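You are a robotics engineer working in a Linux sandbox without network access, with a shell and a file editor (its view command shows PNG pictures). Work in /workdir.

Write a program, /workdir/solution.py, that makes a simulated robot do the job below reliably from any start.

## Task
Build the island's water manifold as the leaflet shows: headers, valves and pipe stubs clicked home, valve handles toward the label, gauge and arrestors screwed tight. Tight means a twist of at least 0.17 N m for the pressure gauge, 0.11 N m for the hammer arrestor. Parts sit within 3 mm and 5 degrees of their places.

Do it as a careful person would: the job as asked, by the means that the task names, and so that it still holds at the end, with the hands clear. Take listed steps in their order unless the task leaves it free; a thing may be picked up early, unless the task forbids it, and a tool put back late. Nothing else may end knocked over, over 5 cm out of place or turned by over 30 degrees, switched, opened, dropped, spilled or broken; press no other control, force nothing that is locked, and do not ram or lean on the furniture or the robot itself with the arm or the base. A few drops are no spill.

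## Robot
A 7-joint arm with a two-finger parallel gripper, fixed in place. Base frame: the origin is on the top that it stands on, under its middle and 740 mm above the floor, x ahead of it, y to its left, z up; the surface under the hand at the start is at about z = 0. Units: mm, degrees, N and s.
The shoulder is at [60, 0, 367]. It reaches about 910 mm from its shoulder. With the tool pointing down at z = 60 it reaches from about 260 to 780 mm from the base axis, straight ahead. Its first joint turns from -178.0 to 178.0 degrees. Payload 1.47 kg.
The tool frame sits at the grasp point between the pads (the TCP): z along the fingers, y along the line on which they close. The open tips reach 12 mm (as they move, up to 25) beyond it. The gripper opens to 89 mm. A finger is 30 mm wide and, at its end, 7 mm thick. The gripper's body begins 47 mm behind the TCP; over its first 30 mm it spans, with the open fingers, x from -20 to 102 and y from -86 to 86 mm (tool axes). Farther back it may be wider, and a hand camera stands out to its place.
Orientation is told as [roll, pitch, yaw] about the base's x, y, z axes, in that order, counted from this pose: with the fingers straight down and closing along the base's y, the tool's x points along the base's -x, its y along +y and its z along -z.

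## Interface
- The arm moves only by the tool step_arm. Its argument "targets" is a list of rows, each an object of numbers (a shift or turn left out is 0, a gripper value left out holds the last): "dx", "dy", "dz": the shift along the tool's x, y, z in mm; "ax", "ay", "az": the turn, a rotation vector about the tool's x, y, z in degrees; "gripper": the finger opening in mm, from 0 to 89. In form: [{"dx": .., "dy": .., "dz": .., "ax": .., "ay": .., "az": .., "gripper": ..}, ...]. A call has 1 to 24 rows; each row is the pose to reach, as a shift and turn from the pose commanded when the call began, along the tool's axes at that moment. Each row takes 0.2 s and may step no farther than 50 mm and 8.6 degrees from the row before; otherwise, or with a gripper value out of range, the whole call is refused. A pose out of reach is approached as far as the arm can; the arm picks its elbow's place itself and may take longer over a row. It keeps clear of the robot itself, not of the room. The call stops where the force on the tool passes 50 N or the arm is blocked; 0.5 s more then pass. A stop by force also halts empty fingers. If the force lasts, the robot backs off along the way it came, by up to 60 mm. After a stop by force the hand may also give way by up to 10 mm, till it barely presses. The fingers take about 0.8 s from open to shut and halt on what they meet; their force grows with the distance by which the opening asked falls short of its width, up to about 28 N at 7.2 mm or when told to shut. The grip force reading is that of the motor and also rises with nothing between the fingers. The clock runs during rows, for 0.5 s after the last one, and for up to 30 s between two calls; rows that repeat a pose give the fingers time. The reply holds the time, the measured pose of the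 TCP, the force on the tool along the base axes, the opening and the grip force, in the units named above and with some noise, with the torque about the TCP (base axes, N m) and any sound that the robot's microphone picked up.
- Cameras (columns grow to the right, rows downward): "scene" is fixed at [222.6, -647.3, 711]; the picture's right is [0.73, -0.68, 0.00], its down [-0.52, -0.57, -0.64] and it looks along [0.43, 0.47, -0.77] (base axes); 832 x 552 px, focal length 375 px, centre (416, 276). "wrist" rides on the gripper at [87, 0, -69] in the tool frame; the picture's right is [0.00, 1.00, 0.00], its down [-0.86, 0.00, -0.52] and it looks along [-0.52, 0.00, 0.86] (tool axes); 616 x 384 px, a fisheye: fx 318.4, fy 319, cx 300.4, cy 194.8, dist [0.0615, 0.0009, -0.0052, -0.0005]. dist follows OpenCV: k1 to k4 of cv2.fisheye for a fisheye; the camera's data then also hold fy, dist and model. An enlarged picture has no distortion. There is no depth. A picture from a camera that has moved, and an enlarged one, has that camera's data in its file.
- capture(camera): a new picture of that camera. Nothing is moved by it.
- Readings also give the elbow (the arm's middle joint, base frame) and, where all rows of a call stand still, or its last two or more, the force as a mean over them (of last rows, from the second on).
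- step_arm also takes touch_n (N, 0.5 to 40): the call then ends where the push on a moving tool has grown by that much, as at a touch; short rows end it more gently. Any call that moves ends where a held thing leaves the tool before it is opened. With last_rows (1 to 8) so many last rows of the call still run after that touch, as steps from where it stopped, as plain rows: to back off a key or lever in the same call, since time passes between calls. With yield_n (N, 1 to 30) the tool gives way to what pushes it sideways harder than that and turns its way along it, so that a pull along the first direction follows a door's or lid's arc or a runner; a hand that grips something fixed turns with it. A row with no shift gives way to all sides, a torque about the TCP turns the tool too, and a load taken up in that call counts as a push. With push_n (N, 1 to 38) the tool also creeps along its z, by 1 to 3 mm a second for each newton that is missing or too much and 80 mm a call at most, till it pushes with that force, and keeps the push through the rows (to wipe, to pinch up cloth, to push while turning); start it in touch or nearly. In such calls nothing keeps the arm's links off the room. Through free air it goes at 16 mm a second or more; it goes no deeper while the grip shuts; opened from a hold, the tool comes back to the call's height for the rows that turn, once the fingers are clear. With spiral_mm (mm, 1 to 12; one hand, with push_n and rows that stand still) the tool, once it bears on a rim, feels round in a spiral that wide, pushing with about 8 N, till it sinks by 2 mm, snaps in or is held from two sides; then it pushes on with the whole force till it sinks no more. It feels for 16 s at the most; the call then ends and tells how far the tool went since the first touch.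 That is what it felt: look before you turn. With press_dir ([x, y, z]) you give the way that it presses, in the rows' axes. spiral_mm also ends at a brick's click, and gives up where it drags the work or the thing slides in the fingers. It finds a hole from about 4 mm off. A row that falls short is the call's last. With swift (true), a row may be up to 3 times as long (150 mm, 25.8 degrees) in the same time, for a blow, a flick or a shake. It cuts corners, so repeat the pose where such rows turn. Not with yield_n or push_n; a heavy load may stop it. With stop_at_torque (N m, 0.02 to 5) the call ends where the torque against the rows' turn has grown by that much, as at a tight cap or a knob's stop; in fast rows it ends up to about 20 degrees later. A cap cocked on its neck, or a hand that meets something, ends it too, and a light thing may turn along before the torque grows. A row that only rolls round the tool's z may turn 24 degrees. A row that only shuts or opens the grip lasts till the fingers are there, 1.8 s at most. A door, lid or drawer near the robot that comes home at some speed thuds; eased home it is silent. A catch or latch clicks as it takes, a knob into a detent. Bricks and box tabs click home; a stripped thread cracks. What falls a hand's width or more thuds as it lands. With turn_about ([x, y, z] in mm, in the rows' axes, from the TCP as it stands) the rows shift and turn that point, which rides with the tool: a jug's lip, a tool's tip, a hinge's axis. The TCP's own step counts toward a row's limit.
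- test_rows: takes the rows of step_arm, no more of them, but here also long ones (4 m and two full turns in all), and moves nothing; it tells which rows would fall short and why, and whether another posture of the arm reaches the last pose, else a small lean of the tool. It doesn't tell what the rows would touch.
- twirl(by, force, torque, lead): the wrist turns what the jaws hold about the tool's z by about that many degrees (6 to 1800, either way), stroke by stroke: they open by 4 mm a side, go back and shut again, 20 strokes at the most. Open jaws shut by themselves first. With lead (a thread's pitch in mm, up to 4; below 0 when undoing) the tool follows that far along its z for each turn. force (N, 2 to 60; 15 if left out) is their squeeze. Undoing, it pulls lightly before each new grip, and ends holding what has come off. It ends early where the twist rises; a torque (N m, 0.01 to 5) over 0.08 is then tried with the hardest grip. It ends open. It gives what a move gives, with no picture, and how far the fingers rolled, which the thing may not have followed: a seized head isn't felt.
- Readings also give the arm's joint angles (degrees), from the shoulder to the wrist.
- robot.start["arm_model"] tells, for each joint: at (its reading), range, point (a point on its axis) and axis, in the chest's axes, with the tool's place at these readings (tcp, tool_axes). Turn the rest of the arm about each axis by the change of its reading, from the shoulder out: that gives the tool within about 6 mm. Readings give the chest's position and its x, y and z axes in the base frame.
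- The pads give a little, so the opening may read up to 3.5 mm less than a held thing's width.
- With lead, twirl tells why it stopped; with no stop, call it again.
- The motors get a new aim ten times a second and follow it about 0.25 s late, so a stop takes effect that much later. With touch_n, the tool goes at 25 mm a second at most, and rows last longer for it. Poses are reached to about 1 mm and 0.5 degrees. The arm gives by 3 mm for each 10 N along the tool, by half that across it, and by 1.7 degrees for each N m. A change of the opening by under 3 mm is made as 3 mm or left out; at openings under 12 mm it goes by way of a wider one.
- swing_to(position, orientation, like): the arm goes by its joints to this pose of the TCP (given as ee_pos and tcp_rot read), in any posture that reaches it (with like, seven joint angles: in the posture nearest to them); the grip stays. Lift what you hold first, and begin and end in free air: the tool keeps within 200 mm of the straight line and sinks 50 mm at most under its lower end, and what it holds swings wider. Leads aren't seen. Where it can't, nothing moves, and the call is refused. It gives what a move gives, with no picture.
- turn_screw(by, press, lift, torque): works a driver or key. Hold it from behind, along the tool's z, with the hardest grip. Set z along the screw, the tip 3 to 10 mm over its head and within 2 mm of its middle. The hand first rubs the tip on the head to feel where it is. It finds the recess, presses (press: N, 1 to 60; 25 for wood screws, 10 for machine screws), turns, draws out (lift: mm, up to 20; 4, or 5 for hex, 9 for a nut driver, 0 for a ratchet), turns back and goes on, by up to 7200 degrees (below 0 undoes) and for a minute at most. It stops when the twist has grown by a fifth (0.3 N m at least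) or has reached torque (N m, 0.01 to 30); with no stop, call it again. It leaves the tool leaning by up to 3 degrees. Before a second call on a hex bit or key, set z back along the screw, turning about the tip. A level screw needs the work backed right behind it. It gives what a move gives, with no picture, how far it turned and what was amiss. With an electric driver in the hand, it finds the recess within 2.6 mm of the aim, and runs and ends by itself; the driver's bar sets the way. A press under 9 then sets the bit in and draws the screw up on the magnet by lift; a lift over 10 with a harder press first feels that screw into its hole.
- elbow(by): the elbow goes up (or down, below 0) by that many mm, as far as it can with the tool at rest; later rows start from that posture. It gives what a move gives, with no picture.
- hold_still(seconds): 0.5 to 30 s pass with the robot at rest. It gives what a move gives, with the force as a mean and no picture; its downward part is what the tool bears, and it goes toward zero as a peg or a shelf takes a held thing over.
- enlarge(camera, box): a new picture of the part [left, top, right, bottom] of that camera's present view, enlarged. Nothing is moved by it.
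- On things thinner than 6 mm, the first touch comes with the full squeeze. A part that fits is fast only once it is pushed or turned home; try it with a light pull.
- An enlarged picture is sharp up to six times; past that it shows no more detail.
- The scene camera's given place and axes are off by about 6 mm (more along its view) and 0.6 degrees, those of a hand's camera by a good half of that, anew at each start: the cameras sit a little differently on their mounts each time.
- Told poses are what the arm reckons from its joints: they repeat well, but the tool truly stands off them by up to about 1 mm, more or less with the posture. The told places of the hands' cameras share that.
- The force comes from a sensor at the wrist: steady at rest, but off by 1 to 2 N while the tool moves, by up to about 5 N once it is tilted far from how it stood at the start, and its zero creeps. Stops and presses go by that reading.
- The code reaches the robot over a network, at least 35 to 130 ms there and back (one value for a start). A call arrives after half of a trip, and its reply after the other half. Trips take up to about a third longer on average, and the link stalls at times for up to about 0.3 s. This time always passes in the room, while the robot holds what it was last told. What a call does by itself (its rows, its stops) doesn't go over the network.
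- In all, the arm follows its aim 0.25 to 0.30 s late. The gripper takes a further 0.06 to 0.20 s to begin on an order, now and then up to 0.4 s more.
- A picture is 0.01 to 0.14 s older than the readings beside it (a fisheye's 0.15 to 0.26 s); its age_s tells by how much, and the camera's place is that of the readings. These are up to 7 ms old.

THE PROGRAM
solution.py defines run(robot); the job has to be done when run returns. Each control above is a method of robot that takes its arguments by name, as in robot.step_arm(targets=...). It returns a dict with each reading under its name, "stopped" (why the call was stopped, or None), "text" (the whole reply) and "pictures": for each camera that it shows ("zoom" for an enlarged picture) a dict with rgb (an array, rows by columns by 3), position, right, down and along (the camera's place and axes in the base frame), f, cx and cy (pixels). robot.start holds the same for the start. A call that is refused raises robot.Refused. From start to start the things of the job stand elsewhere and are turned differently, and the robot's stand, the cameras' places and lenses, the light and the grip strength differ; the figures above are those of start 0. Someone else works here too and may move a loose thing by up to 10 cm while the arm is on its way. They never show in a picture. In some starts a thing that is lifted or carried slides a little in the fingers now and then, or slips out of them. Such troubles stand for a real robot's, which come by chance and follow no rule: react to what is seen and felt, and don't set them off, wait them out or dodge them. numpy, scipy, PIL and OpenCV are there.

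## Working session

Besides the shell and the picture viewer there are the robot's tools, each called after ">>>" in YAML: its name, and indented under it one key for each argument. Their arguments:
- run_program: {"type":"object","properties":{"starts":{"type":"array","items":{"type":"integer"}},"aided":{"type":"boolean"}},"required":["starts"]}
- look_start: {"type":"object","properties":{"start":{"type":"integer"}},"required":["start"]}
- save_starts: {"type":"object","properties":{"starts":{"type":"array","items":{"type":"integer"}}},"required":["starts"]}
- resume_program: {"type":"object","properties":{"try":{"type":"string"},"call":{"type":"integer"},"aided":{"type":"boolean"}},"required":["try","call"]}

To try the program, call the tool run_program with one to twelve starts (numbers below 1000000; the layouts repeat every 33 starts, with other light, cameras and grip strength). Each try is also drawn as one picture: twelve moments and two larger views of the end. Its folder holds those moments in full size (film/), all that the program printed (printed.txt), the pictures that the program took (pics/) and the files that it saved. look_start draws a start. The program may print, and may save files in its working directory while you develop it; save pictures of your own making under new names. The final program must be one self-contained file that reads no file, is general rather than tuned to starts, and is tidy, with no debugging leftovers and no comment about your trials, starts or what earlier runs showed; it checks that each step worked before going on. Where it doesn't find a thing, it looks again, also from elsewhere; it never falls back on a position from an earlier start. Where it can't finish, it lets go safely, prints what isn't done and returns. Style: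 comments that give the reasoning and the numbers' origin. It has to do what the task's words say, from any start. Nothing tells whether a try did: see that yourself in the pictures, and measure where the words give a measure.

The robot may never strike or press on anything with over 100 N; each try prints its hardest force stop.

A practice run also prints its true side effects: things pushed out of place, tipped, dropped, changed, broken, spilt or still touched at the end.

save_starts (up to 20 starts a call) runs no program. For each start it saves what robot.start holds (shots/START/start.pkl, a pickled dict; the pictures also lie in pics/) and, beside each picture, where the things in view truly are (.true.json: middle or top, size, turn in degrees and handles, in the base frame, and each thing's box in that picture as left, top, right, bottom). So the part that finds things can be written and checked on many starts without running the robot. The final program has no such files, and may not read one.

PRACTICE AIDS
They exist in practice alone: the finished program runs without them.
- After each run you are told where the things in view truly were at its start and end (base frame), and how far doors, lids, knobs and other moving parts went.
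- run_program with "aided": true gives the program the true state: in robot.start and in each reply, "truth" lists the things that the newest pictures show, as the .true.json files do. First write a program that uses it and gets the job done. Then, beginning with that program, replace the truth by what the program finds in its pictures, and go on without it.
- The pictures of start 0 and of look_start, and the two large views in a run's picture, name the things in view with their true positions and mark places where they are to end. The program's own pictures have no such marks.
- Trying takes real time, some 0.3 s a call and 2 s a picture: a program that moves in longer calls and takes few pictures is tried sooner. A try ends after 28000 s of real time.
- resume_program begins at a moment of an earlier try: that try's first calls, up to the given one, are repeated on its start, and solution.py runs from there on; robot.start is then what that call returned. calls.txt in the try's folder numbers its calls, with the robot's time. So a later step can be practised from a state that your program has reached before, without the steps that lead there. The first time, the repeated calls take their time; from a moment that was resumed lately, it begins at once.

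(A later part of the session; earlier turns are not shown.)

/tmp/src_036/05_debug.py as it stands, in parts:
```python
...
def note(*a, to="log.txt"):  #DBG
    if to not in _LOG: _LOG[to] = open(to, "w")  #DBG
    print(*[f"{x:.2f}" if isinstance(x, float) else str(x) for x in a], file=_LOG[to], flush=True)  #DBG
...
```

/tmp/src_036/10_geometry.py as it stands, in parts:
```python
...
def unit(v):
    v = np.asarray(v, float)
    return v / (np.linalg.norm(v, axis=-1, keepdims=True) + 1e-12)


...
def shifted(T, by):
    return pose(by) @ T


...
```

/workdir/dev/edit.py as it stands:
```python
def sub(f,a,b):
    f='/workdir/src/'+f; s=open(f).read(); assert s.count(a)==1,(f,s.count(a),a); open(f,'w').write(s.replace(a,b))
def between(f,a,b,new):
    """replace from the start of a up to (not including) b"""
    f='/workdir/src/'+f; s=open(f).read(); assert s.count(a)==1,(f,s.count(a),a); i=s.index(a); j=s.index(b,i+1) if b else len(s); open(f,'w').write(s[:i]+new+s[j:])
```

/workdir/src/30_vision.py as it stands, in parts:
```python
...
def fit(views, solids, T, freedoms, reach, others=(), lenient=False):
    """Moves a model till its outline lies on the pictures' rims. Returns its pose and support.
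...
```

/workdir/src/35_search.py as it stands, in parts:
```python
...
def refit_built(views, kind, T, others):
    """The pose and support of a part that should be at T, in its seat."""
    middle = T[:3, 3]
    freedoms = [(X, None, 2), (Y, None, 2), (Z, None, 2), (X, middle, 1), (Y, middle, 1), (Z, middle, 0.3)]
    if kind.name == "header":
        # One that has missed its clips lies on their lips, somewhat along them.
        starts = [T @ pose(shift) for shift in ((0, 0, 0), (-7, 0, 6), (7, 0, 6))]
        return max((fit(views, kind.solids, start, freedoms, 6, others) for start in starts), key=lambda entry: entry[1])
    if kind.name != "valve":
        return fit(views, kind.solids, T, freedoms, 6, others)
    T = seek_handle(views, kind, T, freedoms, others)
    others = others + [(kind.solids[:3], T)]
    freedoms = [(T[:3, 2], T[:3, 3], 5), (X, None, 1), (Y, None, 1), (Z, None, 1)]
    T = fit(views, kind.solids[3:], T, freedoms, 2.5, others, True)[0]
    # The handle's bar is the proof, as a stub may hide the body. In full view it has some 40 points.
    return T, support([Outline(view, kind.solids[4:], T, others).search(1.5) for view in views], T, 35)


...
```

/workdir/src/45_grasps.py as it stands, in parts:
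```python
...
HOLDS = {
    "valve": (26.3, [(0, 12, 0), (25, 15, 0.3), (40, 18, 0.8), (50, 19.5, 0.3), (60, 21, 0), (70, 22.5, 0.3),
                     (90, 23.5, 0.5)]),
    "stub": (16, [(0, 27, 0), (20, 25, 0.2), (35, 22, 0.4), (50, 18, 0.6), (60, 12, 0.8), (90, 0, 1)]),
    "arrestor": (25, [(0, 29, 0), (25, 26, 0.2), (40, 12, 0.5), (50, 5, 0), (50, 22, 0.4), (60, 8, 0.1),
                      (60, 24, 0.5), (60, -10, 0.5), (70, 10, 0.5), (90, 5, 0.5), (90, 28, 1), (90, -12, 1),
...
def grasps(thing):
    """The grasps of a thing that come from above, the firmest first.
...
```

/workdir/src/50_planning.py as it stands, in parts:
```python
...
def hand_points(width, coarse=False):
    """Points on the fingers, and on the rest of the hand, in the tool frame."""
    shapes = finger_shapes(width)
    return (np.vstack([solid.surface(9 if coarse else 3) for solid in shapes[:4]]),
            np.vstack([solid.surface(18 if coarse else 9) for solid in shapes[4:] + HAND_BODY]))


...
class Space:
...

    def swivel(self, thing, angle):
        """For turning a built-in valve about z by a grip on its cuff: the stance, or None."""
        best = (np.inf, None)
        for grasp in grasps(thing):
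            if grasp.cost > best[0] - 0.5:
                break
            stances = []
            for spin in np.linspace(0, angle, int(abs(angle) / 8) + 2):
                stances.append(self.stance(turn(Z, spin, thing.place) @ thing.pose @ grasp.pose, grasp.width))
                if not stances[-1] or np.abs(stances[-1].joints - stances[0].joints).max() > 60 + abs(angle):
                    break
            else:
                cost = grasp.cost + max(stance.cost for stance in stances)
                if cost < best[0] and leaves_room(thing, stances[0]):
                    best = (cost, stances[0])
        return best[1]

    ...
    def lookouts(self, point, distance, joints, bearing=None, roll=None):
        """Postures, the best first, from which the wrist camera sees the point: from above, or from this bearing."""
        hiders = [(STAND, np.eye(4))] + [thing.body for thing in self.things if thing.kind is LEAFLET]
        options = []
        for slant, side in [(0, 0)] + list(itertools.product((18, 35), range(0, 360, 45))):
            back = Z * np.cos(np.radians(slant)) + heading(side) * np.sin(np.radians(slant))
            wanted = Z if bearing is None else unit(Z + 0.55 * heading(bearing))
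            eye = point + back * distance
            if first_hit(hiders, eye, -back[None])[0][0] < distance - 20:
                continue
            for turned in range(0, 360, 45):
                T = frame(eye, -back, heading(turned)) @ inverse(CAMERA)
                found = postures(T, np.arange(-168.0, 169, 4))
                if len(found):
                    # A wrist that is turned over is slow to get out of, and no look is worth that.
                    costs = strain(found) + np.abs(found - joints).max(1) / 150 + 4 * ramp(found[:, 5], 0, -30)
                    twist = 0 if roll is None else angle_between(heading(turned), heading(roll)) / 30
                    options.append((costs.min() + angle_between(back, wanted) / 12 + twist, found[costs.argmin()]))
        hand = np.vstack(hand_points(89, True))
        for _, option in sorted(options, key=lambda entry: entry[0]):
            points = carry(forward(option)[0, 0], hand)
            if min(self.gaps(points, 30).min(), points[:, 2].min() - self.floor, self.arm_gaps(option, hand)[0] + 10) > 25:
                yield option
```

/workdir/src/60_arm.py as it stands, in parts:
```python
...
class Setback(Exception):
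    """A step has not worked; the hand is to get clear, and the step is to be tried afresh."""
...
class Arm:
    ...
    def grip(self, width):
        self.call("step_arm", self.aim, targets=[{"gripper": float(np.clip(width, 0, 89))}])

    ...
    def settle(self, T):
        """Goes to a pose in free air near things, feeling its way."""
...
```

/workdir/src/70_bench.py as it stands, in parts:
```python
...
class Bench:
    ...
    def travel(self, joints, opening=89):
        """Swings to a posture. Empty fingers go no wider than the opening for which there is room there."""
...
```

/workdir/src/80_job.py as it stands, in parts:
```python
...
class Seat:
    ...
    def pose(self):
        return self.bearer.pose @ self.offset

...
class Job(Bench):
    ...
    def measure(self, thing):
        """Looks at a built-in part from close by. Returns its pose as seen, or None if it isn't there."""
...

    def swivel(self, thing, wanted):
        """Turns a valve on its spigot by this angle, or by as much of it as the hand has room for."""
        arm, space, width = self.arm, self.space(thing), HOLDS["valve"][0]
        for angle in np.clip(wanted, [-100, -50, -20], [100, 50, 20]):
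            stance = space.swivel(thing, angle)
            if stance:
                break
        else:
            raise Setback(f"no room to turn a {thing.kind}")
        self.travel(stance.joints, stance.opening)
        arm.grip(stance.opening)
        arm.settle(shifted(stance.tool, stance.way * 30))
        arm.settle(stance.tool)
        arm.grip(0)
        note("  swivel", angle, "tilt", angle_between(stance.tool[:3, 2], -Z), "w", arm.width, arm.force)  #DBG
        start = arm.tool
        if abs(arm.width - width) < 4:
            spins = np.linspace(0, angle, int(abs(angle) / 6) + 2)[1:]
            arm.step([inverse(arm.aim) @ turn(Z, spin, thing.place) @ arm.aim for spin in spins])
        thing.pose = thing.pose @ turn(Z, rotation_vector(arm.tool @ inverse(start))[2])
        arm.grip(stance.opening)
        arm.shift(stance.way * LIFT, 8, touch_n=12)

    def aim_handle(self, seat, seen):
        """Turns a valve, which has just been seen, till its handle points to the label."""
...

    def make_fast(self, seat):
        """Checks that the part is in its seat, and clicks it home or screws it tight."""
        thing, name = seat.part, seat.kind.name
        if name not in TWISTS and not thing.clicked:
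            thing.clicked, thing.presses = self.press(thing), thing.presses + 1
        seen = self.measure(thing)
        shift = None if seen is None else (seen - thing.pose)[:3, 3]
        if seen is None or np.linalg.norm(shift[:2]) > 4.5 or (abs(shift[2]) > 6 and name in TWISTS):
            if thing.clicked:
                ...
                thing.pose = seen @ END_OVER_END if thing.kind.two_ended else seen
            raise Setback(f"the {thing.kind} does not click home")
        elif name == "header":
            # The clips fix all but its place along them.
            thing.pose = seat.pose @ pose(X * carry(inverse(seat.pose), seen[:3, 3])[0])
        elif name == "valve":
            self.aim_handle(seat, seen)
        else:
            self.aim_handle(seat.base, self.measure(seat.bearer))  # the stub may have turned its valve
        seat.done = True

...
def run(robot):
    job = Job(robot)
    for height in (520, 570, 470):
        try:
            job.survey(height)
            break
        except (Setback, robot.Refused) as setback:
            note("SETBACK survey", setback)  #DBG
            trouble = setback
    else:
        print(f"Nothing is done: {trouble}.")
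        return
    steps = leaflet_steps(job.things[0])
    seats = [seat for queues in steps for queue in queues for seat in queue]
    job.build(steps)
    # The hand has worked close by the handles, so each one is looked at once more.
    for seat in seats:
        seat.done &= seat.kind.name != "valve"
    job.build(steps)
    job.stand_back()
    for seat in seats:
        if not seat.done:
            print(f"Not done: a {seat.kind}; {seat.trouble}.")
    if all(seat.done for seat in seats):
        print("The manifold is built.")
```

```bash
cd /workdir && awk '$1>2157 && $1<2173' runs/040_start66/trace.txt | cut -c1-170 | sed 's/M \[[^]]*\]//'; awk '$1>1806 && $1<1818' runs/039_start58/trace.txt | cut -c1-170 | sed 's/M \[[^]]*\]//'; grep -c detour runs/040_start66/log.txt; grep -h -e refused -e detour runs/040_start66/log.txt runs/039_start58/log.txt | tail -4 | cut -c1-150
```

```text
2158.10 step_arm 7  [ 316.  -235.1  207.7] e [-3.   2.6 -8.4] F [-1.6 -0.8 15.7]  w 0.00 q [-42 -12   0 152   0  40 138] 
2159.30 step_arm 3  [ 316.1 -235.1  207.8] e [-1.   1.  -3.9] F [-1.4 -0.8  8.3]  w 0.00 q [-42 -12   0 152   0  40 138] 
2161.40 step_arm 7  [ 314.8 -233.2  273.9] e [-0.8  0.6 -2.6] F [-1.  -1.   2.1]  w 0.00 q [-42 -20   0 147   0  54 137] 
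2162.70 step_arm 1  [ 314.8 -233.1  273.8] e [ 0.   0.1 -0.1] F [-1.  -1.3  2.1]  w 20.10 q [-42 -20   0 147   0  54 137] 
2164.70 swing_to   [ 343.8 -233.1  292.3] e [0.3 0.3 0.6] F [-1.4 -1.5  2. ]  w 20.10 q [-28 -15   3 141 -29  61 130] 
2166.30 swing_to   [ 426.8 -228.1  353.6] e [0.4 0.2 0.5] F [-1.2 -1.7  2. ]  w 20.10 q [-16 -10   7 135 -58  68 124] 
2167.50 swing_to   [ 331.5 -181.3  199.8] e [1.3 0.1 2.7] F [ 0.4 -3.9 11.1]  w 20.10 q [-14  -7   6 155 -58  56 124] 
2170.00 step_arm 1  [ 330.5 -181.3  199.3] e [-1.   0.  -0.5] F [-0.8 -1.8  2.9]  w 88.70 q [-14  -7   6 155 -58  56 124] 
2171.10 hold_still   [ 330.6 -181.3  199.4] e [-0.9  0.  -0.4] F [-1.1 -1.5  2.5]  w 88.70 q [-14  -7   6 155 -58  56 124] 
1807.00 step_arm 7  [218.8 -33.6 275.2] e [ 0.4  0.2 -0.9] F [-0.2 -0.5 -0.8]  w 0.00 q [ -61  -29   26  152 -159  -61  100] 
1808.30 step_arm 1  [218.8 -33.5 274.9] e [ 0.4  0.3 -1.2] F [-0.1 -0.2 -0.8]  w 20.00 q [ -61  -29   26  152 -159  -61  100] 
1810.50 swing_to   [441.6  44.  281. ] e [ 0.4  0.1 -0.8] F [-0.7 -0.2 -0.6]  w 20.00 q [ -31  -24   20  155 -111  -17  111] 
1812.20 swing_to   [452.6  46.1 252. ] e [-0.3  0.3 -0.6] F [-0.2 -0.6 -0.5]  w 20.00 q [  5 -18  11 157 -69  30 130] 
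1813.90 swing_to   [229.6  29.5 197.1] e [ 0.8  0.2 -0.3] F [ 4.  -0.2 -1.9]  w 19.60 q [ 39 -13   3 160 -24  75 144] 
1815.70 step_arm 1  [229.3  29.3 196.9] e [ 0.5 -0.  -0.5] F [ 2.3 -1.3 -0.8]  w 88.80 q [ 39 -13   3 160 -24  75 144] 
1816.80 hold_still   [229.5  29.4 197. ] e [ 0.7  0.1 -0.4] F [-0.1 -0.7 -0.4]  w 88.80 q [ 39 -13   3 160 -24  75 144] 
0
```

```bash
cd /workdir && cat > /tmp/e1.py <<'EOF'
from edit import *
sub('50_planning.py','''        hand = np.vstack(hand_points(89, True))
''','''        hand = np.vstack([points for width in (20, 55, 89) for points in hand_points(width, True)])  # it opens there
''')
between('50_planning.py','    def swivel(self, thing, angle):','            stances = []','''    def swivel(self, thing, angle, closing=None):
        """For turning a built-in part about z, with the fingers closing along this line if any: the stance, or None."""
        best = (np.inf, None)
        for grasp in grasps(thing):
            if grasp.cost > best[0] - 0.5:
                break
            if closing is not None and abs((thing.pose @ grasp.pose)[:3, 1] @ closing) < 0.9:
                continue
''')
sub('35_search.py','''    if kind.name != "valve":
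        return fit(views, kind.solids, T, freedoms, 6, others)
''','''    if kind.name == "stub":
        # It has some 3 degrees of play about its foot.
        freedoms = [(axis, None, 1) for axis in (X, Y, Z)] + [(axis, middle - Z * 40, 3) for axis in (X, Y)]
    if kind.name != "valve":
        return fit(views, kind.solids, T, freedoms, 6, others)
''')
between('80_job.py','    def swivel(self, thing, wanted):','        self.travel(stance.joints, stance.opening)\n        arm.grip(stance.opening)\n        arm.settle(shifted(stance.tool, stance.way * 30))','''    def swivel(self, thing, wanted, closing=None):
        """Grips a part in its seat, and turns it by this angle, or by as much of it as there is room for."""
        arm, space, width = self.arm, self.space(thing), HOLDS[thing.kind.name][0]
        for angle in np.clip(wanted, [-100, -50, -20], [100, 50, 20]):
            stance = space.swivel(thing, angle, closing)
            if stance:
                break
        else:
            raise Setback(f"no room to grip a {thing.kind} in its seat")
''')
sub('80_job.py','''    def make_fast(self, seat):''','''    def set_upright(self, seat, seen):
        """Straightens a stub, which has just been seen, by closing the fingers on it where it should be."""
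        # Its middle, which has to be within 3 mm, is off by half as much as its top.
        for tolerance in (2.5, 3, 4.5):
            if seen is None:
                break
            lean = (seen[:3, 3] + 40 * seen[:3, 2] * np.sign(seen[2, 2]) - seat.pose[:3, 3]) * (1, 1, 0)
            note("  lean", lean)  #DBG
            if np.linalg.norm(lean) < tolerance:
                return
            self.swivel(seat.part, 0, unit(lean))
            seen = self.measure(seat.part)
        raise Setback(f"a {seat.kind} does not stand upright")

    def make_fast(self, seat):''')
sub('80_job.py','''            self.aim_handle(seat.base, self.measure(seat.bearer))  # the stub''','''            self.set_upright(seat, seen)
            self.aim_handle(seat.base, self.measure(seat.bearer))  # the stub''')
sub('80_job.py','''    # The hand has worked close by the handles, so each one is looked at once more.
    for seat in seats:
        seat.done &= seat.kind.name != "valve"
''','''    # The hand has worked close by the stubs and their valves' handles, so each is looked at once more.
    for seat in seats:
        seat.done &= seat.kind.name != "stub"
''')
EOF
dev/py /tmp/e1.py; python3 dev/build.py; cat dev/near.py | head -40; grep -A12 "fingers did not close on the gauge" runs/040_start63/log.txt | cut -c1-150 | head -3;  grep -B4 "fingers did not close on the gauge" runs/040_start63/log.txt | cut -c1-170
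```

```text
2682 lines
from lib import *
import re
# near.py RUN [limit]: path segments on which hand or arm came near the leaflet
for run in sys.argv[2:]:
    things=state(run,400); L=[t for t in things if t.kind is LEAFLET][0]; tree=cKDTree(L.points)
    rows=[]
    for l in open(f'/workdir/runs/{run}/trace.txt'):
        m=re.search(r' w (\S+) q \[([^\]]*)\]',l); rows.append((float(l.split()[0]),l.split()[1],float(m[1]),np.array(m[2].split(),float)))
    out=[]
    for a,b in zip(rows,rows[1:]):
        Q=np.linspace(a[3],b[3],int(abs(a[3]-b[3]).max()/4)+2); F=forward(Q); H=np.vstack(hand_points(round(b[2]),True))
        P=H@F[0][:,:3,:3].transpose(0,2,1)+F[0][:,None,:3,3]; g=tree.query(P,distance_upper_bound=60)[0]
        C=np.stack([F[k,:,:3,:3]@c+F[k,:,:3,3] for k,c,_ in ARM_BALLS],1); ga=tree.query(C)[0]-np.array([r for _,_,r in ARM_BALLS])
        if min(g.min(),ga.min())<float(sys.argv[1]): out.append(f"{b[0]}{b[1][:2]} h{g.min():.0f}{H[g.min(0).argmin()].round().astype(int).tolist() if g.min()<60 else ''} a{ga.min():.0f}#{ga.min(0).argmin()}")
    print(run,len(out),' | '.join(out[:14]))
SETBACK gauge the fingers did not close on the gauge t 405.40
plan arrestor [186.8 333.7  12.4] 1.48 t 422.40
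  pick arrestor [186.8 333.5  12.3] alone d=[ 0.  -0.2 -0. ] r=[ 0.3 -0.1  0.2] both d=[ 0.  -0.3 -0.1] r=[ 0.2 -0.   0.2]
DONE red header t 363.30 cpu 199.23
plan gauge [247.3 106.1  25.4] 0.61 t 377.60
  pick gauge [248.1 106.4  25.4] alone d=[0.8 0.3 0. ] r=[ 0.4 -0.9 -1.9] both d=[ 0.8  0.3 -0. ] r=[ 0.3 -1.   0.6]
  gripped 0.00 of 50.80 aim [-0.1  0.1 -0.1] F [ 0.2  0.5 -0.4] tilt 35.05 open 57
SETBACK gauge the fingers did not close on the gauge t 405.40
```

```bash
cd /workdir && ls && wc -l src/*.py solution.py && ls RESUME 2>/dev/null
```

```text
__pycache__
dev
log.txt
pics
runs
shots
solution.py
src
start0
    37 src/05_debug.py
   141 src/10_geometry.py
   176 src/20_models.py
   294 src/30_vision.py
   372 src/35_search.py
   115 src/40_kinematics.py
    92 src/45_grasps.py
   375 src/50_planning.py
   215 src/60_arm.py
   362 src/70_bench.py
   503 src/80_job.py
  2682 solution.py
  5364 total
```

```bash
cd /workdir && cat src/80_job.py
```

```text
# ---------------------------------------------------------------------------------------------
# The job
# ---------------------------------------------------------------------------------------------

# How far each part goes into its seat, how much of that way is free of force, and the height over
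# its seat below which it is surely off the rim (measured; a held part's height is known to 3 mm).
FITS = {"header": (21, 8, 16.8), "gauge": (8, 8, 4.7), "arrestor": (8, 8, 4.7), "valve": (20, 6, 13),
        "stub": (20, 16, 9)}
# The twist that counts as tight, and the one aimed at: just short of the thread's end (N m).
TWISTS = {"gauge": (0.17, 0.29), "arrestor": (0.11, 0.19)}
THREAD = 4  # a screwed part sinks by this much
# Push fits take up to about 35 N; a part slides in the grip from some 24 N on; the robot stops at 50 N.
GRIP_PUSH, FIRM_PUSH = 24, 41
# A chamfer takes a part in from about 1.4 mm off, so tries 2.4 mm apart leave no gaps. They go
# mainly across the pads: on the line along which the fingers close, a held part's place is known.
PECKS = [(0, 0), (2.4, 0), (-2.4, 0), (4.8, 0), (-4.8, 0), (1.2, 2.1), (-1.2, -2.1), (-1.2, 2.1), (1.2, -2.1),
         (7.2, 0), (-7.2, 0)]


class Seat:
    """A place for a part, at an offset in the frame of the thing or the seat that carries it."""

    def __init__(self, kind, base, offset):
        self.kind, self.base, self.offset = kind, base, offset
        self.part, self.tried, self.done, self.setbacks = None, False, False, 0
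        self.trouble = "what it sits on is not in place"

    @property
    def bearer(self):
        return self.base.part if isinstance(self.base, Seat) else self.base

    @property
    def pose(self):
        return self.bearer.pose @ self.offset

    @property
    def goals(self):
        """(cost, pose) pairs. A valve swivels when home, so its handle can be turned afterwards."""
        if self.kind.name == "header":
            return [(0, self.pose)]
        return [((2 + abs(spin) / 120) * (spin != 0 and self.kind.name == "valve"), self.pose @ turn(Z, spin))
                for spin in range(-160, 181, 20)]


def leaflet_steps(board):
    """The leaflet's steps 2 to 5, each as queues of seats; the queues of a step may take turns.

    The gauge comes before the arrestor next to it, which would be in the way of the turning
    fingers, and each row is filled away from its arrestor, so that the hand has the open side.
    The near row's stubs come first: its valves can only be reached across the far row.
    """
    headers = {colour: Seat(HEADERS[colour], board, pose((HEADER_MIDDLE[colour], y, CLIP_FLOOR + TUBE_HEIGHT)))
               for colour, y in ROW.items()}

    def on(colour, kind, x, height):
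        return Seat(kind, headers[colour], pose((x - HEADER_MIDDLE[colour], 0, height)) @ turn(Z, -90))

    def in_port(colour, kind, x):
        return on(colour, kind, x, PORT_TOP - FITS[kind.name][0] - kind.corners[:, 2].min())

    valves = {colour: [on(colour, VALVES[colour], x, SPIGOT_TOP + 10) for x in SPIGOTS[colour]] for colour in ROW}
    return [[[seat] for seat in headers.values()],
            [[in_port("blue", GAUGE, PORTS["blue"][0]), in_port("blue", ARRESTOR, PORTS["blue"][1])],
             [in_port("red", ARRESTOR, PORTS["red"][0])]],
            list(valves.values()),
            [[Seat(STUBS[colour], valve, pose(Z * 50)) for colour in ROW for valve in valves[colour]]]]


class Job(Bench):
    """The building of the manifold."""

    # ----- getting a part to its seat -----

    def loose(self, kind):
        return [thing for thing in self.things if thing.kind is kind and not thing.built]

    def easiest(self, seats):
        """The (seat, part) that can be joined most easily; one that needs a layover if none can at once."""
        pairs = [(seat, thing) for seat in seats for thing in self.loose(seat.kind)]
        if not pairs:
            raise Setback(f"no {seats[0].kind} can be found")
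        best = (np.inf, min(pairs, key=lambda pair: pair[1].mishaps))
        for seat, thing in pairs:
            plan = self.space(thing).transfer(thing, seat.goals)
            cost = plan[0] + 2 * thing.mishaps if plan else np.inf
            best = min(best, (cost, (seat, thing)), key=lambda entry: entry[0])
            if cost < 1.5:
                break
        return best[1]

    def fetch(self, seat, thing):
        """Takes the part, and is True if it can go to its seat. Else it eases the next try."""
        view = self.inspect(thing)
        space = self.space(thing)
        direct = space.transfer(thing, seat.goals)
        note("plan", thing.kind, thing.place, direct and direct[0], "t", _N[0])  #DBG
        if not direct or direct[0] > 5.5:
            plan, places = space.layover(thing, seat.goals) or (None, None)
            note("  layover", plan and (round(plan[0], 1), plan[3][:3, 3]))  #DBG
            if plan and (not direct or plan[0] + 3 < direct[0]):
                thing.mishaps += plan[0] > DEAD_END
                self.pick(thing, plan[1], plan[2], view)
                self.set_down(places)
                return False
        if direct:
            self.pick(thing, direct[1], direct[2], view)
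            return True
        self.make_room(thing)
        return False

    def make_room(self, thing):
        """Moves away a loose part that keeps the hand from this one, or rolls this one into the open."""
        fixed = [other for other in self.others(thing) if other.built or other.kind.name not in FITS]
        space, options = Space(fixed), []
        for grasp in grasps(thing):
            stance = space.stance(thing.pose @ grasp.pose, grasp.width)
            if stance and leaves_room(thing, stance):
                hand = carry(stance.tool, np.vstack(hand_points(stance.opening)))
                blockers = [other for other in self.others(thing) if other not in fixed
                            and min(other.gap(hand + stance.way * out).min() for out in (0, 30, 60)) < 6]
                options += [(len(blockers) + (grasp.cost + stance.cost) / 4 + blocker.mishaps, blocker) for blocker in blockers]
        rolling = self.space(thing).rolling(thing)
        if rolling and (thing.mishaps or not options):
            self.roll_out(thing, *rolling)
        elif options:
            self.move_aside(min(options, key=lambda entry: entry[0])[1])
        else:
            raise Setback(f"the hand can't get at the {thing.kind}")

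    def roll_out(self, thing, stance, stroke, shift):
        """Rolls a part under the fingertips. The next look tells how far it has come."""
        arm = self.arm
        self.travel(stance.joints, 0)
        arm.grip(0)
        arm.settle(shifted(stance.tool, Z * 10))
        arm.rest()
        unloaded = arm.force
        arm.move(shifted(stance.tool, -Z * 3), 1.2, touch_n=3)
        arm.bear_down(unloaded, 7, stance.tool[2, 3] - 5)
        note("  roll", thing.kind, thing.place, stroke, off(stance.tool, arm.tool), arm.force - unloaded)  #DBG
        arm.shift(stroke, 2, touch_n=10)
        note("  rolled", off(stance.tool, arm.tool), arm.force - unloaded)  #DBG
        arm.shift(Z * 5, 0.7)  # slowly, so that it is not set rolling
        arm.shift(Z * LIFT, 15, touch_n=12)
        thing.pose = shifted(thing.pose, shift)

    def move_aside(self, thing):
        view = self.inspect(thing)
        plan, places = self.space(thing).layover(thing, []) or (None, None)
        if not plan:
            thing.mishaps += 1
            raise Setback(f"the {thing.kind} is in the way and can't be moved")
        self.pick(thing, plan[1], plan[2], view)
        self.set_down(places)

    def feel_in(self, kind, T, unloaded):
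        """Lowers the held part toward the tool pose T; on a rim, tries round about. True once it is in.

        It lifts between tries: dragged over a valve's rim, a stub would turn that valve.
        """
        arm = self.arm
        depth, free, entered = FITS[kind.name]
        across = unit(np.cross(T[:3, 1], Z))
        for aside in np.array(PECKS) @ (across, np.cross(Z, across)):
            arm.settle(shifted(T, aside + Z * (depth + 3)))
            arm.move(shifted(T, aside + Z * (depth - free)), 1.2, touch_n=5)
            first = arm.tool  #DBG
            arm.bear_down(unloaded, 13, T[2, 3] + min(depth - free + 1.5, entered - 0.3))
            note("  insert", kind, "of", depth, aside[:2], "F", arm.force - unloaded, (first - T)[:3, 3], off(T, arm.tool), "tilt", angle_between(T[:3, 2], -Z))  #DBG
            self.still_held()
            height = arm.tool[2, 3] - T[2, 3]
            if height < entered:
                return True
            if kind.name in TWISTS:
                entered = max(entered, height - 3.5)  # a thread's way in is short; the rim as felt is the better guide
            arm.ease_off(unloaded)
            arm.shift(Z * 4, 4)
        return False

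    def insert(self, seat):
        """Puts the held part into its seat, pushes it in as far as the grip allows, and lets go."""
        arm, thing = self.arm, self.held
        depth, seat.tried = FITS[thing.kind.name][0], True
        for _ in range(2):
            # From this high, the camera sees the part's end clear of the seat.
            goal, stance, T = self.bring(seat.goals, depth + 35, seat.bearer)
            arm.settle(shifted(T, Z * (depth + 8)))
            arm.rest()
            unloaded, snaps = arm.force, arm.snaps
            if self.feel_in(thing.kind, T, unloaded):
                break
        else:
            raise Setback(f"the {thing.kind} does not find its way in")
        met = arm.bear_down(unloaded, 8 if thing.kind.name in TWISTS else GRIP_PUSH, T[2, 3] - 8)
        note("  pushed", off(T, arm.tool), arm.force - unloaded, arm.snaps - snaps)  #DBG
        if arm.snaps == snaps and arm.force[2] - unloaded[2] < 2.5:
            raise Setback(f"the {thing.kind} has gone past its seat")
        arm.ease_off(unloaded)
        # The height can deceive, where the part has slid in the fingers; on a rim it would topple.
        if arm.snaps == snaps and thing.kind.name != "header" and not arm.caught():
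            raise Setback(f"the {thing.kind} stands on the rim of its seat")
        # A valve's gripping end resists for the last 11 to 15 mm; its other end slides on freely.
        if thing.kind.name == "valve" and arm.snaps == snaps and met < T[2, 3] + 7:
            arm.shift(Z * depth, 3, touch_n=15)
            if not arm.stopped:
                self.hold = self.hold @ END_OVER_END
                raise Setback(f"the {thing.kind} is upside down")
        self.let_go(stance)
        # It is in its seat, at whatever turn about its axis it was brought.
        thing.pose, thing.built, thing.clicked = goal, True, arm.snaps > snaps
        seat.part = thing

    # ----- making it fast -----

    def press(self, thing):
        """Presses a part home with the fingertips, which can't slip as a grip does. True at a click."""
        arm, kind = self.arm, thing.kind
        # A header is pressed on the spigot that stands between its two clips. A valve snaps only
        # when it stands straight, so the fingers are spread to bear on its rim on all sides.
        along = SPIGOTS[kind.colour][0] - HEADER_MIDDLE[kind.colour] if kind.name == "header" else 0
        opening, slope = (13, 2) if kind.name == "valve" else (0, 6)
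        stance = self.space(thing).pressing(carry(thing.pose, (along, 0, kind.corners[:, 2].max())), opening,
                                            [(tilt, tilt / slope) for tilt in (0, 8, 16, 24)], thing.mishaps)
        if not stance:
            raise Setback(f"no room to press the {kind} home")
        self.travel(stance.joints, opening)
        arm.grip(opening)
        arm.settle(shifted(stance.tool, Z * (FITS[kind.name][0] + 6)))
        arm.rest()
        unloaded, snaps, lowest = arm.force, arm.snaps, stance.tool[2, 3] - 3
        arm.move(shifted(stance.tool, -Z * 4), 1.5, touch_n=4)
        proud = arm.tool[2, 3] - stance.tool[2, 3]
        note("  touch", off(stance.tool, arm.tool), arm.force - unloaded, "tilt", angle_between(stance.tool[:3, 2], -Z), "w", arm.width)  #DBG
        if arm.snaps == snaps:
            arm.bear_down(unloaded, FIRM_PUSH, lowest)
        for radius in (1.5, 3):
            if arm.snaps == snaps and proud > 2 and arm.tool[2, 3] > lowest and not arm.stopped:
                arm.rock(radius)
                note("  rocked", radius, off(stance.tool, arm.tool), arm.force - unloaded)  #DBG
        note("  pressed", off(stance.tool, arm.tool), arm.force - unloaded, arm.snaps - snaps)  #DBG
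        arm.ease_off(unloaded)
        arm.move(stance.above, 10)
        return arm.snaps > snaps

    def tighten(self, thing):
        """Screws a part in by strokes till the wrist feels the twist that is aimed at."""
        arm = self.arm
        needed, aim = TWISTS[thing.kind.name]
        width, holds = HOLDS[thing.kind.name]
        plan = self.space(thing).stroke(frame(thing.place, Z, X) @ slanted(0, holds[0][1], 0, width, 1), width)
        if not plan:
            raise Setback(f"no room to turn the {thing.kind}")
        T, joints, span = plan
        self.travel(joints, width + 10)
        arm.grip(width + 10)
        arm.settle(shifted(T, Z * 24))
        arm.settle(T)
        note("  turning", thing.kind, span, arm.joints.round())  #DBG
        total, held_back, careful = 0, 0, 0
        # The thread takes three turns; twice that many mean that it has not caught.
        while total < 2200:
            arm.rest()
            unloaded, zero = arm.force, arm.torque[2]
            arm.grip(0)
            if abs(arm.width - width) > 4:
                arm.grip(width + 10)
                raise Setback(f"the {thing.kind} is not between the fingers")
            start, turned, twist = arm.tool, 0, 0
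            while turned < span - 4 and twist < aim:
                before = turned
                if careful:
                    arm.roll(3, 3.1)
                else:
                    arm.roll(span - turned, 12, 1.2 * (turned == 0), stop_at_torque=0.9 * needed + 0.02)
                turned = (rotation_vector(inverse(start) @ arm.tool)[2] + 30) % 360 - 30
                twist = arm.torque[2] - zero
                # A stop by torque comes late and backs off, so the end is felt for in small steps.
                careful = 8 if arm.stopped or twist > 0.6 * needed else max(0, careful - 1)
                held_back += twist > 1.3 * needed
                note("  stroke", round(total + turned), twist, "F", arm.force - unloaded, "z", arm.tool[2, 3] - T[2, 3])  #DBG
                if "blocked" in str(arm.stopped) or held_back > 12 or turned < before - 30:
                    break
            total += max(turned, 20)
            if twist >= aim or held_back > 12:
                arm.roll(-1.7 * twist, 3)  # the arm is wound up by 1.7 degrees per N m
                arm.grip(width + 10)
                arm.shift(Z * 45, 8, touch_n=12)
                thing.pose = shifted(thing.pose, -Z * THREAD)
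                return
            # A tool that turns off the part's axis is pushed aside, by 6.7 N for each mm.
            swing = (turn(-Z, turned) - np.eye(4))[:2, :2]
            if turned > 50:
                offset = np.linalg.solve(swing, (arm.force - unloaded)[:2] / 6.7)
                T = shifted(T, np.r_[np.clip(-0.6 * offset, -1, 1), 0])
            arm.grip(width + 10)
            arm.roll(-turned, 23)
            arm.move(T)
        arm.shift(Z * 45, 8, touch_n=12)
        raise Setback(f"the {thing.kind} turns without getting tight")

    def measure(self, thing):
        """Looks at a built-in part from close by. Returns its pose as seen, or None if it isn't there."""
        kind, T = thing.kind, thing.pose
        others = neighbours(self.others(thing), kind, T)
        views = []
        for look in range(3):
            # Each look is from elsewhere, and after a mishap all of them are.
            bearing = azimuth(T[:3, 0]) + (90 if kind.name == "header" else 20) + 120 * look + 50 * thing.mishaps
            distance = 150 + kind.radius / 2 + 35 * ((look + thing.mishaps) % 3)
            views.append(self.go_and_look(thing.place, distance, kind.radius + 15, bearing=bearing))
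            fitted, met = refit_built(views, kind, T, others)
            note("  measure", kind, len(views), met, off(T, fitted))  #DBG
            record("measure", self.arm, views, kind, T, others, fitted, met)  #DBG
            # One view leaves the depth open; it will do where it shows all as expected.
            expected = np.linalg.norm((fitted - T)[:3, 3]) < 3.5 and kind.name != "header"
            if met > CONFIRMED and (expected or len(views) > 1):
                return fitted
        return None

    def swivel(self, thing, wanted, closing=None):
        """Grips a part in its seat, and turns it by this angle, or by as much of it as there is room for."""
        arm, space, width = self.arm, self.space(thing), HOLDS[thing.kind.name][0]
        for angle in np.clip(wanted, [-100, -50, -20], [100, 50, 20]):
            stance = space.swivel(thing, angle, closing)
            if stance:
                break
        else:
            raise Setback(f"no room to grip a {thing.kind} in its seat")
        self.travel(stance.joints, stance.opening)
        arm.grip(stance.opening)
        arm.settle(shifted(stance.tool, stance.way * 30))
        arm.settle(stance.tool)
        arm.grip(0)
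        note("  swivel", angle, "tilt", angle_between(stance.tool[:3, 2], -Z), "w", arm.width, arm.force)  #DBG
        start = arm.tool
        if abs(arm.width - width) < 4:
            spins = np.linspace(0, angle, int(abs(angle) / 6) + 2)[1:]
            arm.step([inverse(arm.aim) @ turn(Z, spin, thing.place) @ arm.aim for spin in spins])
        thing.pose = thing.pose @ turn(Z, rotation_vector(arm.tool @ inverse(start))[2])
        arm.grip(stance.opening)
        arm.shift(stance.way * LIFT, 8, touch_n=12)

    def aim_handle(self, seat, seen):
        """Turns a valve, which has just been seen, till its handle points to the label."""
        thing = seat.part
        for _ in range(7):
            if seen is None:
                thing.mishaps += 1
                raise Setback(f"the handle of a {thing.kind} can't be made out")
            spin = (azimuth(seen[:3, 0]) - azimuth(seat.pose[:3, 0]) + 180) % 360 - 180
            thing.pose = seat.pose @ turn(Z, spin)
            note("  spin", spin)  #DBG
            # Half of the 5 degrees that are allowed is left for the error of the pictures.
            if abs(spin) < 2.5:
                return
            self.swivel(thing, -spin)
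            seen = self.measure(thing)
        raise Setback(f"the handle of a {thing.kind} does not come round to the label")

    def set_upright(self, seat, seen):
        """Straightens a stub, which has just been seen, by closing the fingers on it where it should be."""
        # Its middle, which has to be within 3 mm, is off by half as much as its top.
        for tolerance in (2.5, 3, 4.5):
            if seen is None:
                break
            lean = (seen[:3, 3] + 40 * seen[:3, 2] * np.sign(seen[2, 2]) - seat.pose[:3, 3]) * (1, 1, 0)
            note("  lean", lean)  #DBG
            if np.linalg.norm(lean) < tolerance:
                return
            self.swivel(seat.part, 0, unit(lean))
            seen = self.measure(seat.part)
        raise Setback(f"a {seat.kind} does not stand upright")

    def make_fast(self, seat):
        """Checks that the part is in its seat, and clicks it home or screws it tight."""
        thing, name = seat.part, seat.kind.name
        if name not in TWISTS and not thing.clicked:
            thing.clicked, thing.presses = self.press(thing), thing.presses + 1
        seen = self.measure(thing)
        shift = None if seen is None else (seen - thing.pose)[:3, 3]
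        if seen is None or np.linalg.norm(shift[:2]) > 4.5 or (abs(shift[2]) > 6 and name in TWISTS):
            if thing.clicked:
                raise Setback(f"the {thing.kind} has clicked, but does not show in its seat")
            seat.part, thing.built = None, False
            if seen is None:
                self.forget(thing)
            else:
                thing.pose = seen
            raise Setback(f"the {thing.kind} has not stayed in its seat")
        if name in TWISTS:
            self.tighten(thing)
        elif not thing.clicked:
            if thing.presses % 2 == 0:
                # It has to come out again; a valve or a stub to be tried with its other end.
                seat.part, thing.built = None, False
                thing.pose = seen @ END_OVER_END if thing.kind.two_ended else seen
            raise Setback(f"the {thing.kind} does not click home")
        elif name == "header":
            # The clips fix all but its place along them.
            thing.pose = seat.pose @ pose(X * carry(inverse(seat.pose), seen[:3, 3])[0])
        elif name == "valve":
            self.aim_handle(seat, seen)
        else:
            self.set_upright(seat, seen)
            self.aim_handle(seat.base, self.measure(seat.bearer))  # the stub may have turned its valve
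        seat.done = True

    # ----- the whole -----

    def reclaim(self, seat):
        """Looks whether a part that has got lost is in its seat after all, or lies on it."""
        thing = Thing(seat.kind, shifted(seat.pose, Z * 6 * (seat.setbacks // 2 % 3)))
        thing.mishaps = int(seat.setbacks)
        self.things.append(thing)  # the hand keeps clear of it meanwhile
        try:
            seen = self.measure(thing)
        finally:
            self.things.remove(thing)
        if seen is not None:
            self.things.append(thing)
            thing.pose, thing.built = seen, np.linalg.norm((seen - seat.pose)[:2, 3]) < 3
            if thing.built:
                seat.part, thing.pose = thing, pose(seat.pose[:3, 3], seen[:3, :3] if thing.kind.two_ended else seat.pose[:3, :3])

    def advance(self, seats):
        """Does the next thing toward filling one of these seats."""
        seat, thing = seats[0], None
        try:
            for seat in seats:
                if seat.tried and not seat.part and self.missing(seat.kind):
                    self.reclaim(seat)
            seat = next((seat for seat in seats if seat.part), seats[0])
            if not seat.part:
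                self.restock(KINDS if self.traces else [seat.kind for seat in seats if not self.loose(seat.kind)])
                seat, thing = self.easiest(seats)
                # A part that lies loose in or across the seat has to go first.
                room = Thing(seat.kind, seat.pose)
                thing = next((other for other in self.things if not other.built and other.kind.name in FITS
                              and room.gap(other.points).min() < 10), thing)
                if not (self.fetch(seat, thing) if thing.kind is seat.kind else self.move_aside(thing)):
                    seat.setbacks += 0.5
                    return
                self.insert(seat)
            self.make_fast(seat)
            note("DONE", seat.kind, "t", _N[0], "cpu", time.process_time())  #DBG
        except (Setback, self.arm.robot.Refused) as setback:
            note("SETBACK", seat.kind, setback, "t", _N[0])  #DBG
            seat.setbacks += 1
            seat.trouble = setback
            if thing or seat.part:
                (thing or seat.part).mishaps += 1
            self.recover()

    def build(self, steps):
        for queues in steps:
            while True:
                waiting = [[seat for seat in queue if not seat.done and seat.setbacks < 8
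                            and (not isinstance(seat.base, Seat) or seat.base.done)] for queue in queues]
                seats = [queue[0] for queue in waiting if queue]
                if not seats:
                    break
                pickle.dump(self.snapshot(steps), open(f"state_{_N[0]:.1f}.pkl", "wb"))  #DBG
                self.advance(seats)

    def stand_back(self):
        """Takes the open hand well away from the work."""
        self.recover()
        with contextlib.suppress(Setback, self.arm.robot.Refused):  # it is clear of everything already
            self.go_and_look(self.board[:3, 3], 450)

    def snapshot(self, steps):  #DBG
        seats = [s for qs in steps for q in qs for s in q]  #DBG
        return dict(cams={c.name: (c.mount, c.grey) for c in (self.arm.wrist, self.arm.scene)}, traces=self.traces, things=[(KINDS.index(t.kind), t.pose, t.built, t.clicked) for t in self.things],  #DBG
                    seats=[(s.part and self.things.index(s.part), s.done) for s in seats])  #DBG


@guarded  #DBG
def run(robot):
    job = Job(robot)
    for height in (520, 570, 470):
        try:
            job.survey(height)
            break
        except (Setback, robot.Refused) as setback:
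            note("SETBACK survey", setback)  #DBG
            trouble = setback
    else:
        print(f"Nothing is done: {trouble}.")
        return
    steps = leaflet_steps(job.things[0])
    seats = [seat for queues in steps for queue in queues for seat in queue]
    job.build(steps)
    # The hand has worked close by the stubs and their valves' handles, so each is looked at once more.
    for seat in seats:
        seat.done &= seat.kind.name != "stub"
    job.build(steps)
    job.stand_back()
    for seat in seats:
        if not seat.done:
            print(f"Not done: a {seat.kind}; {seat.trouble}.")
    if all(seat.done for seat in seats):
        print("The manifold is built.")
```

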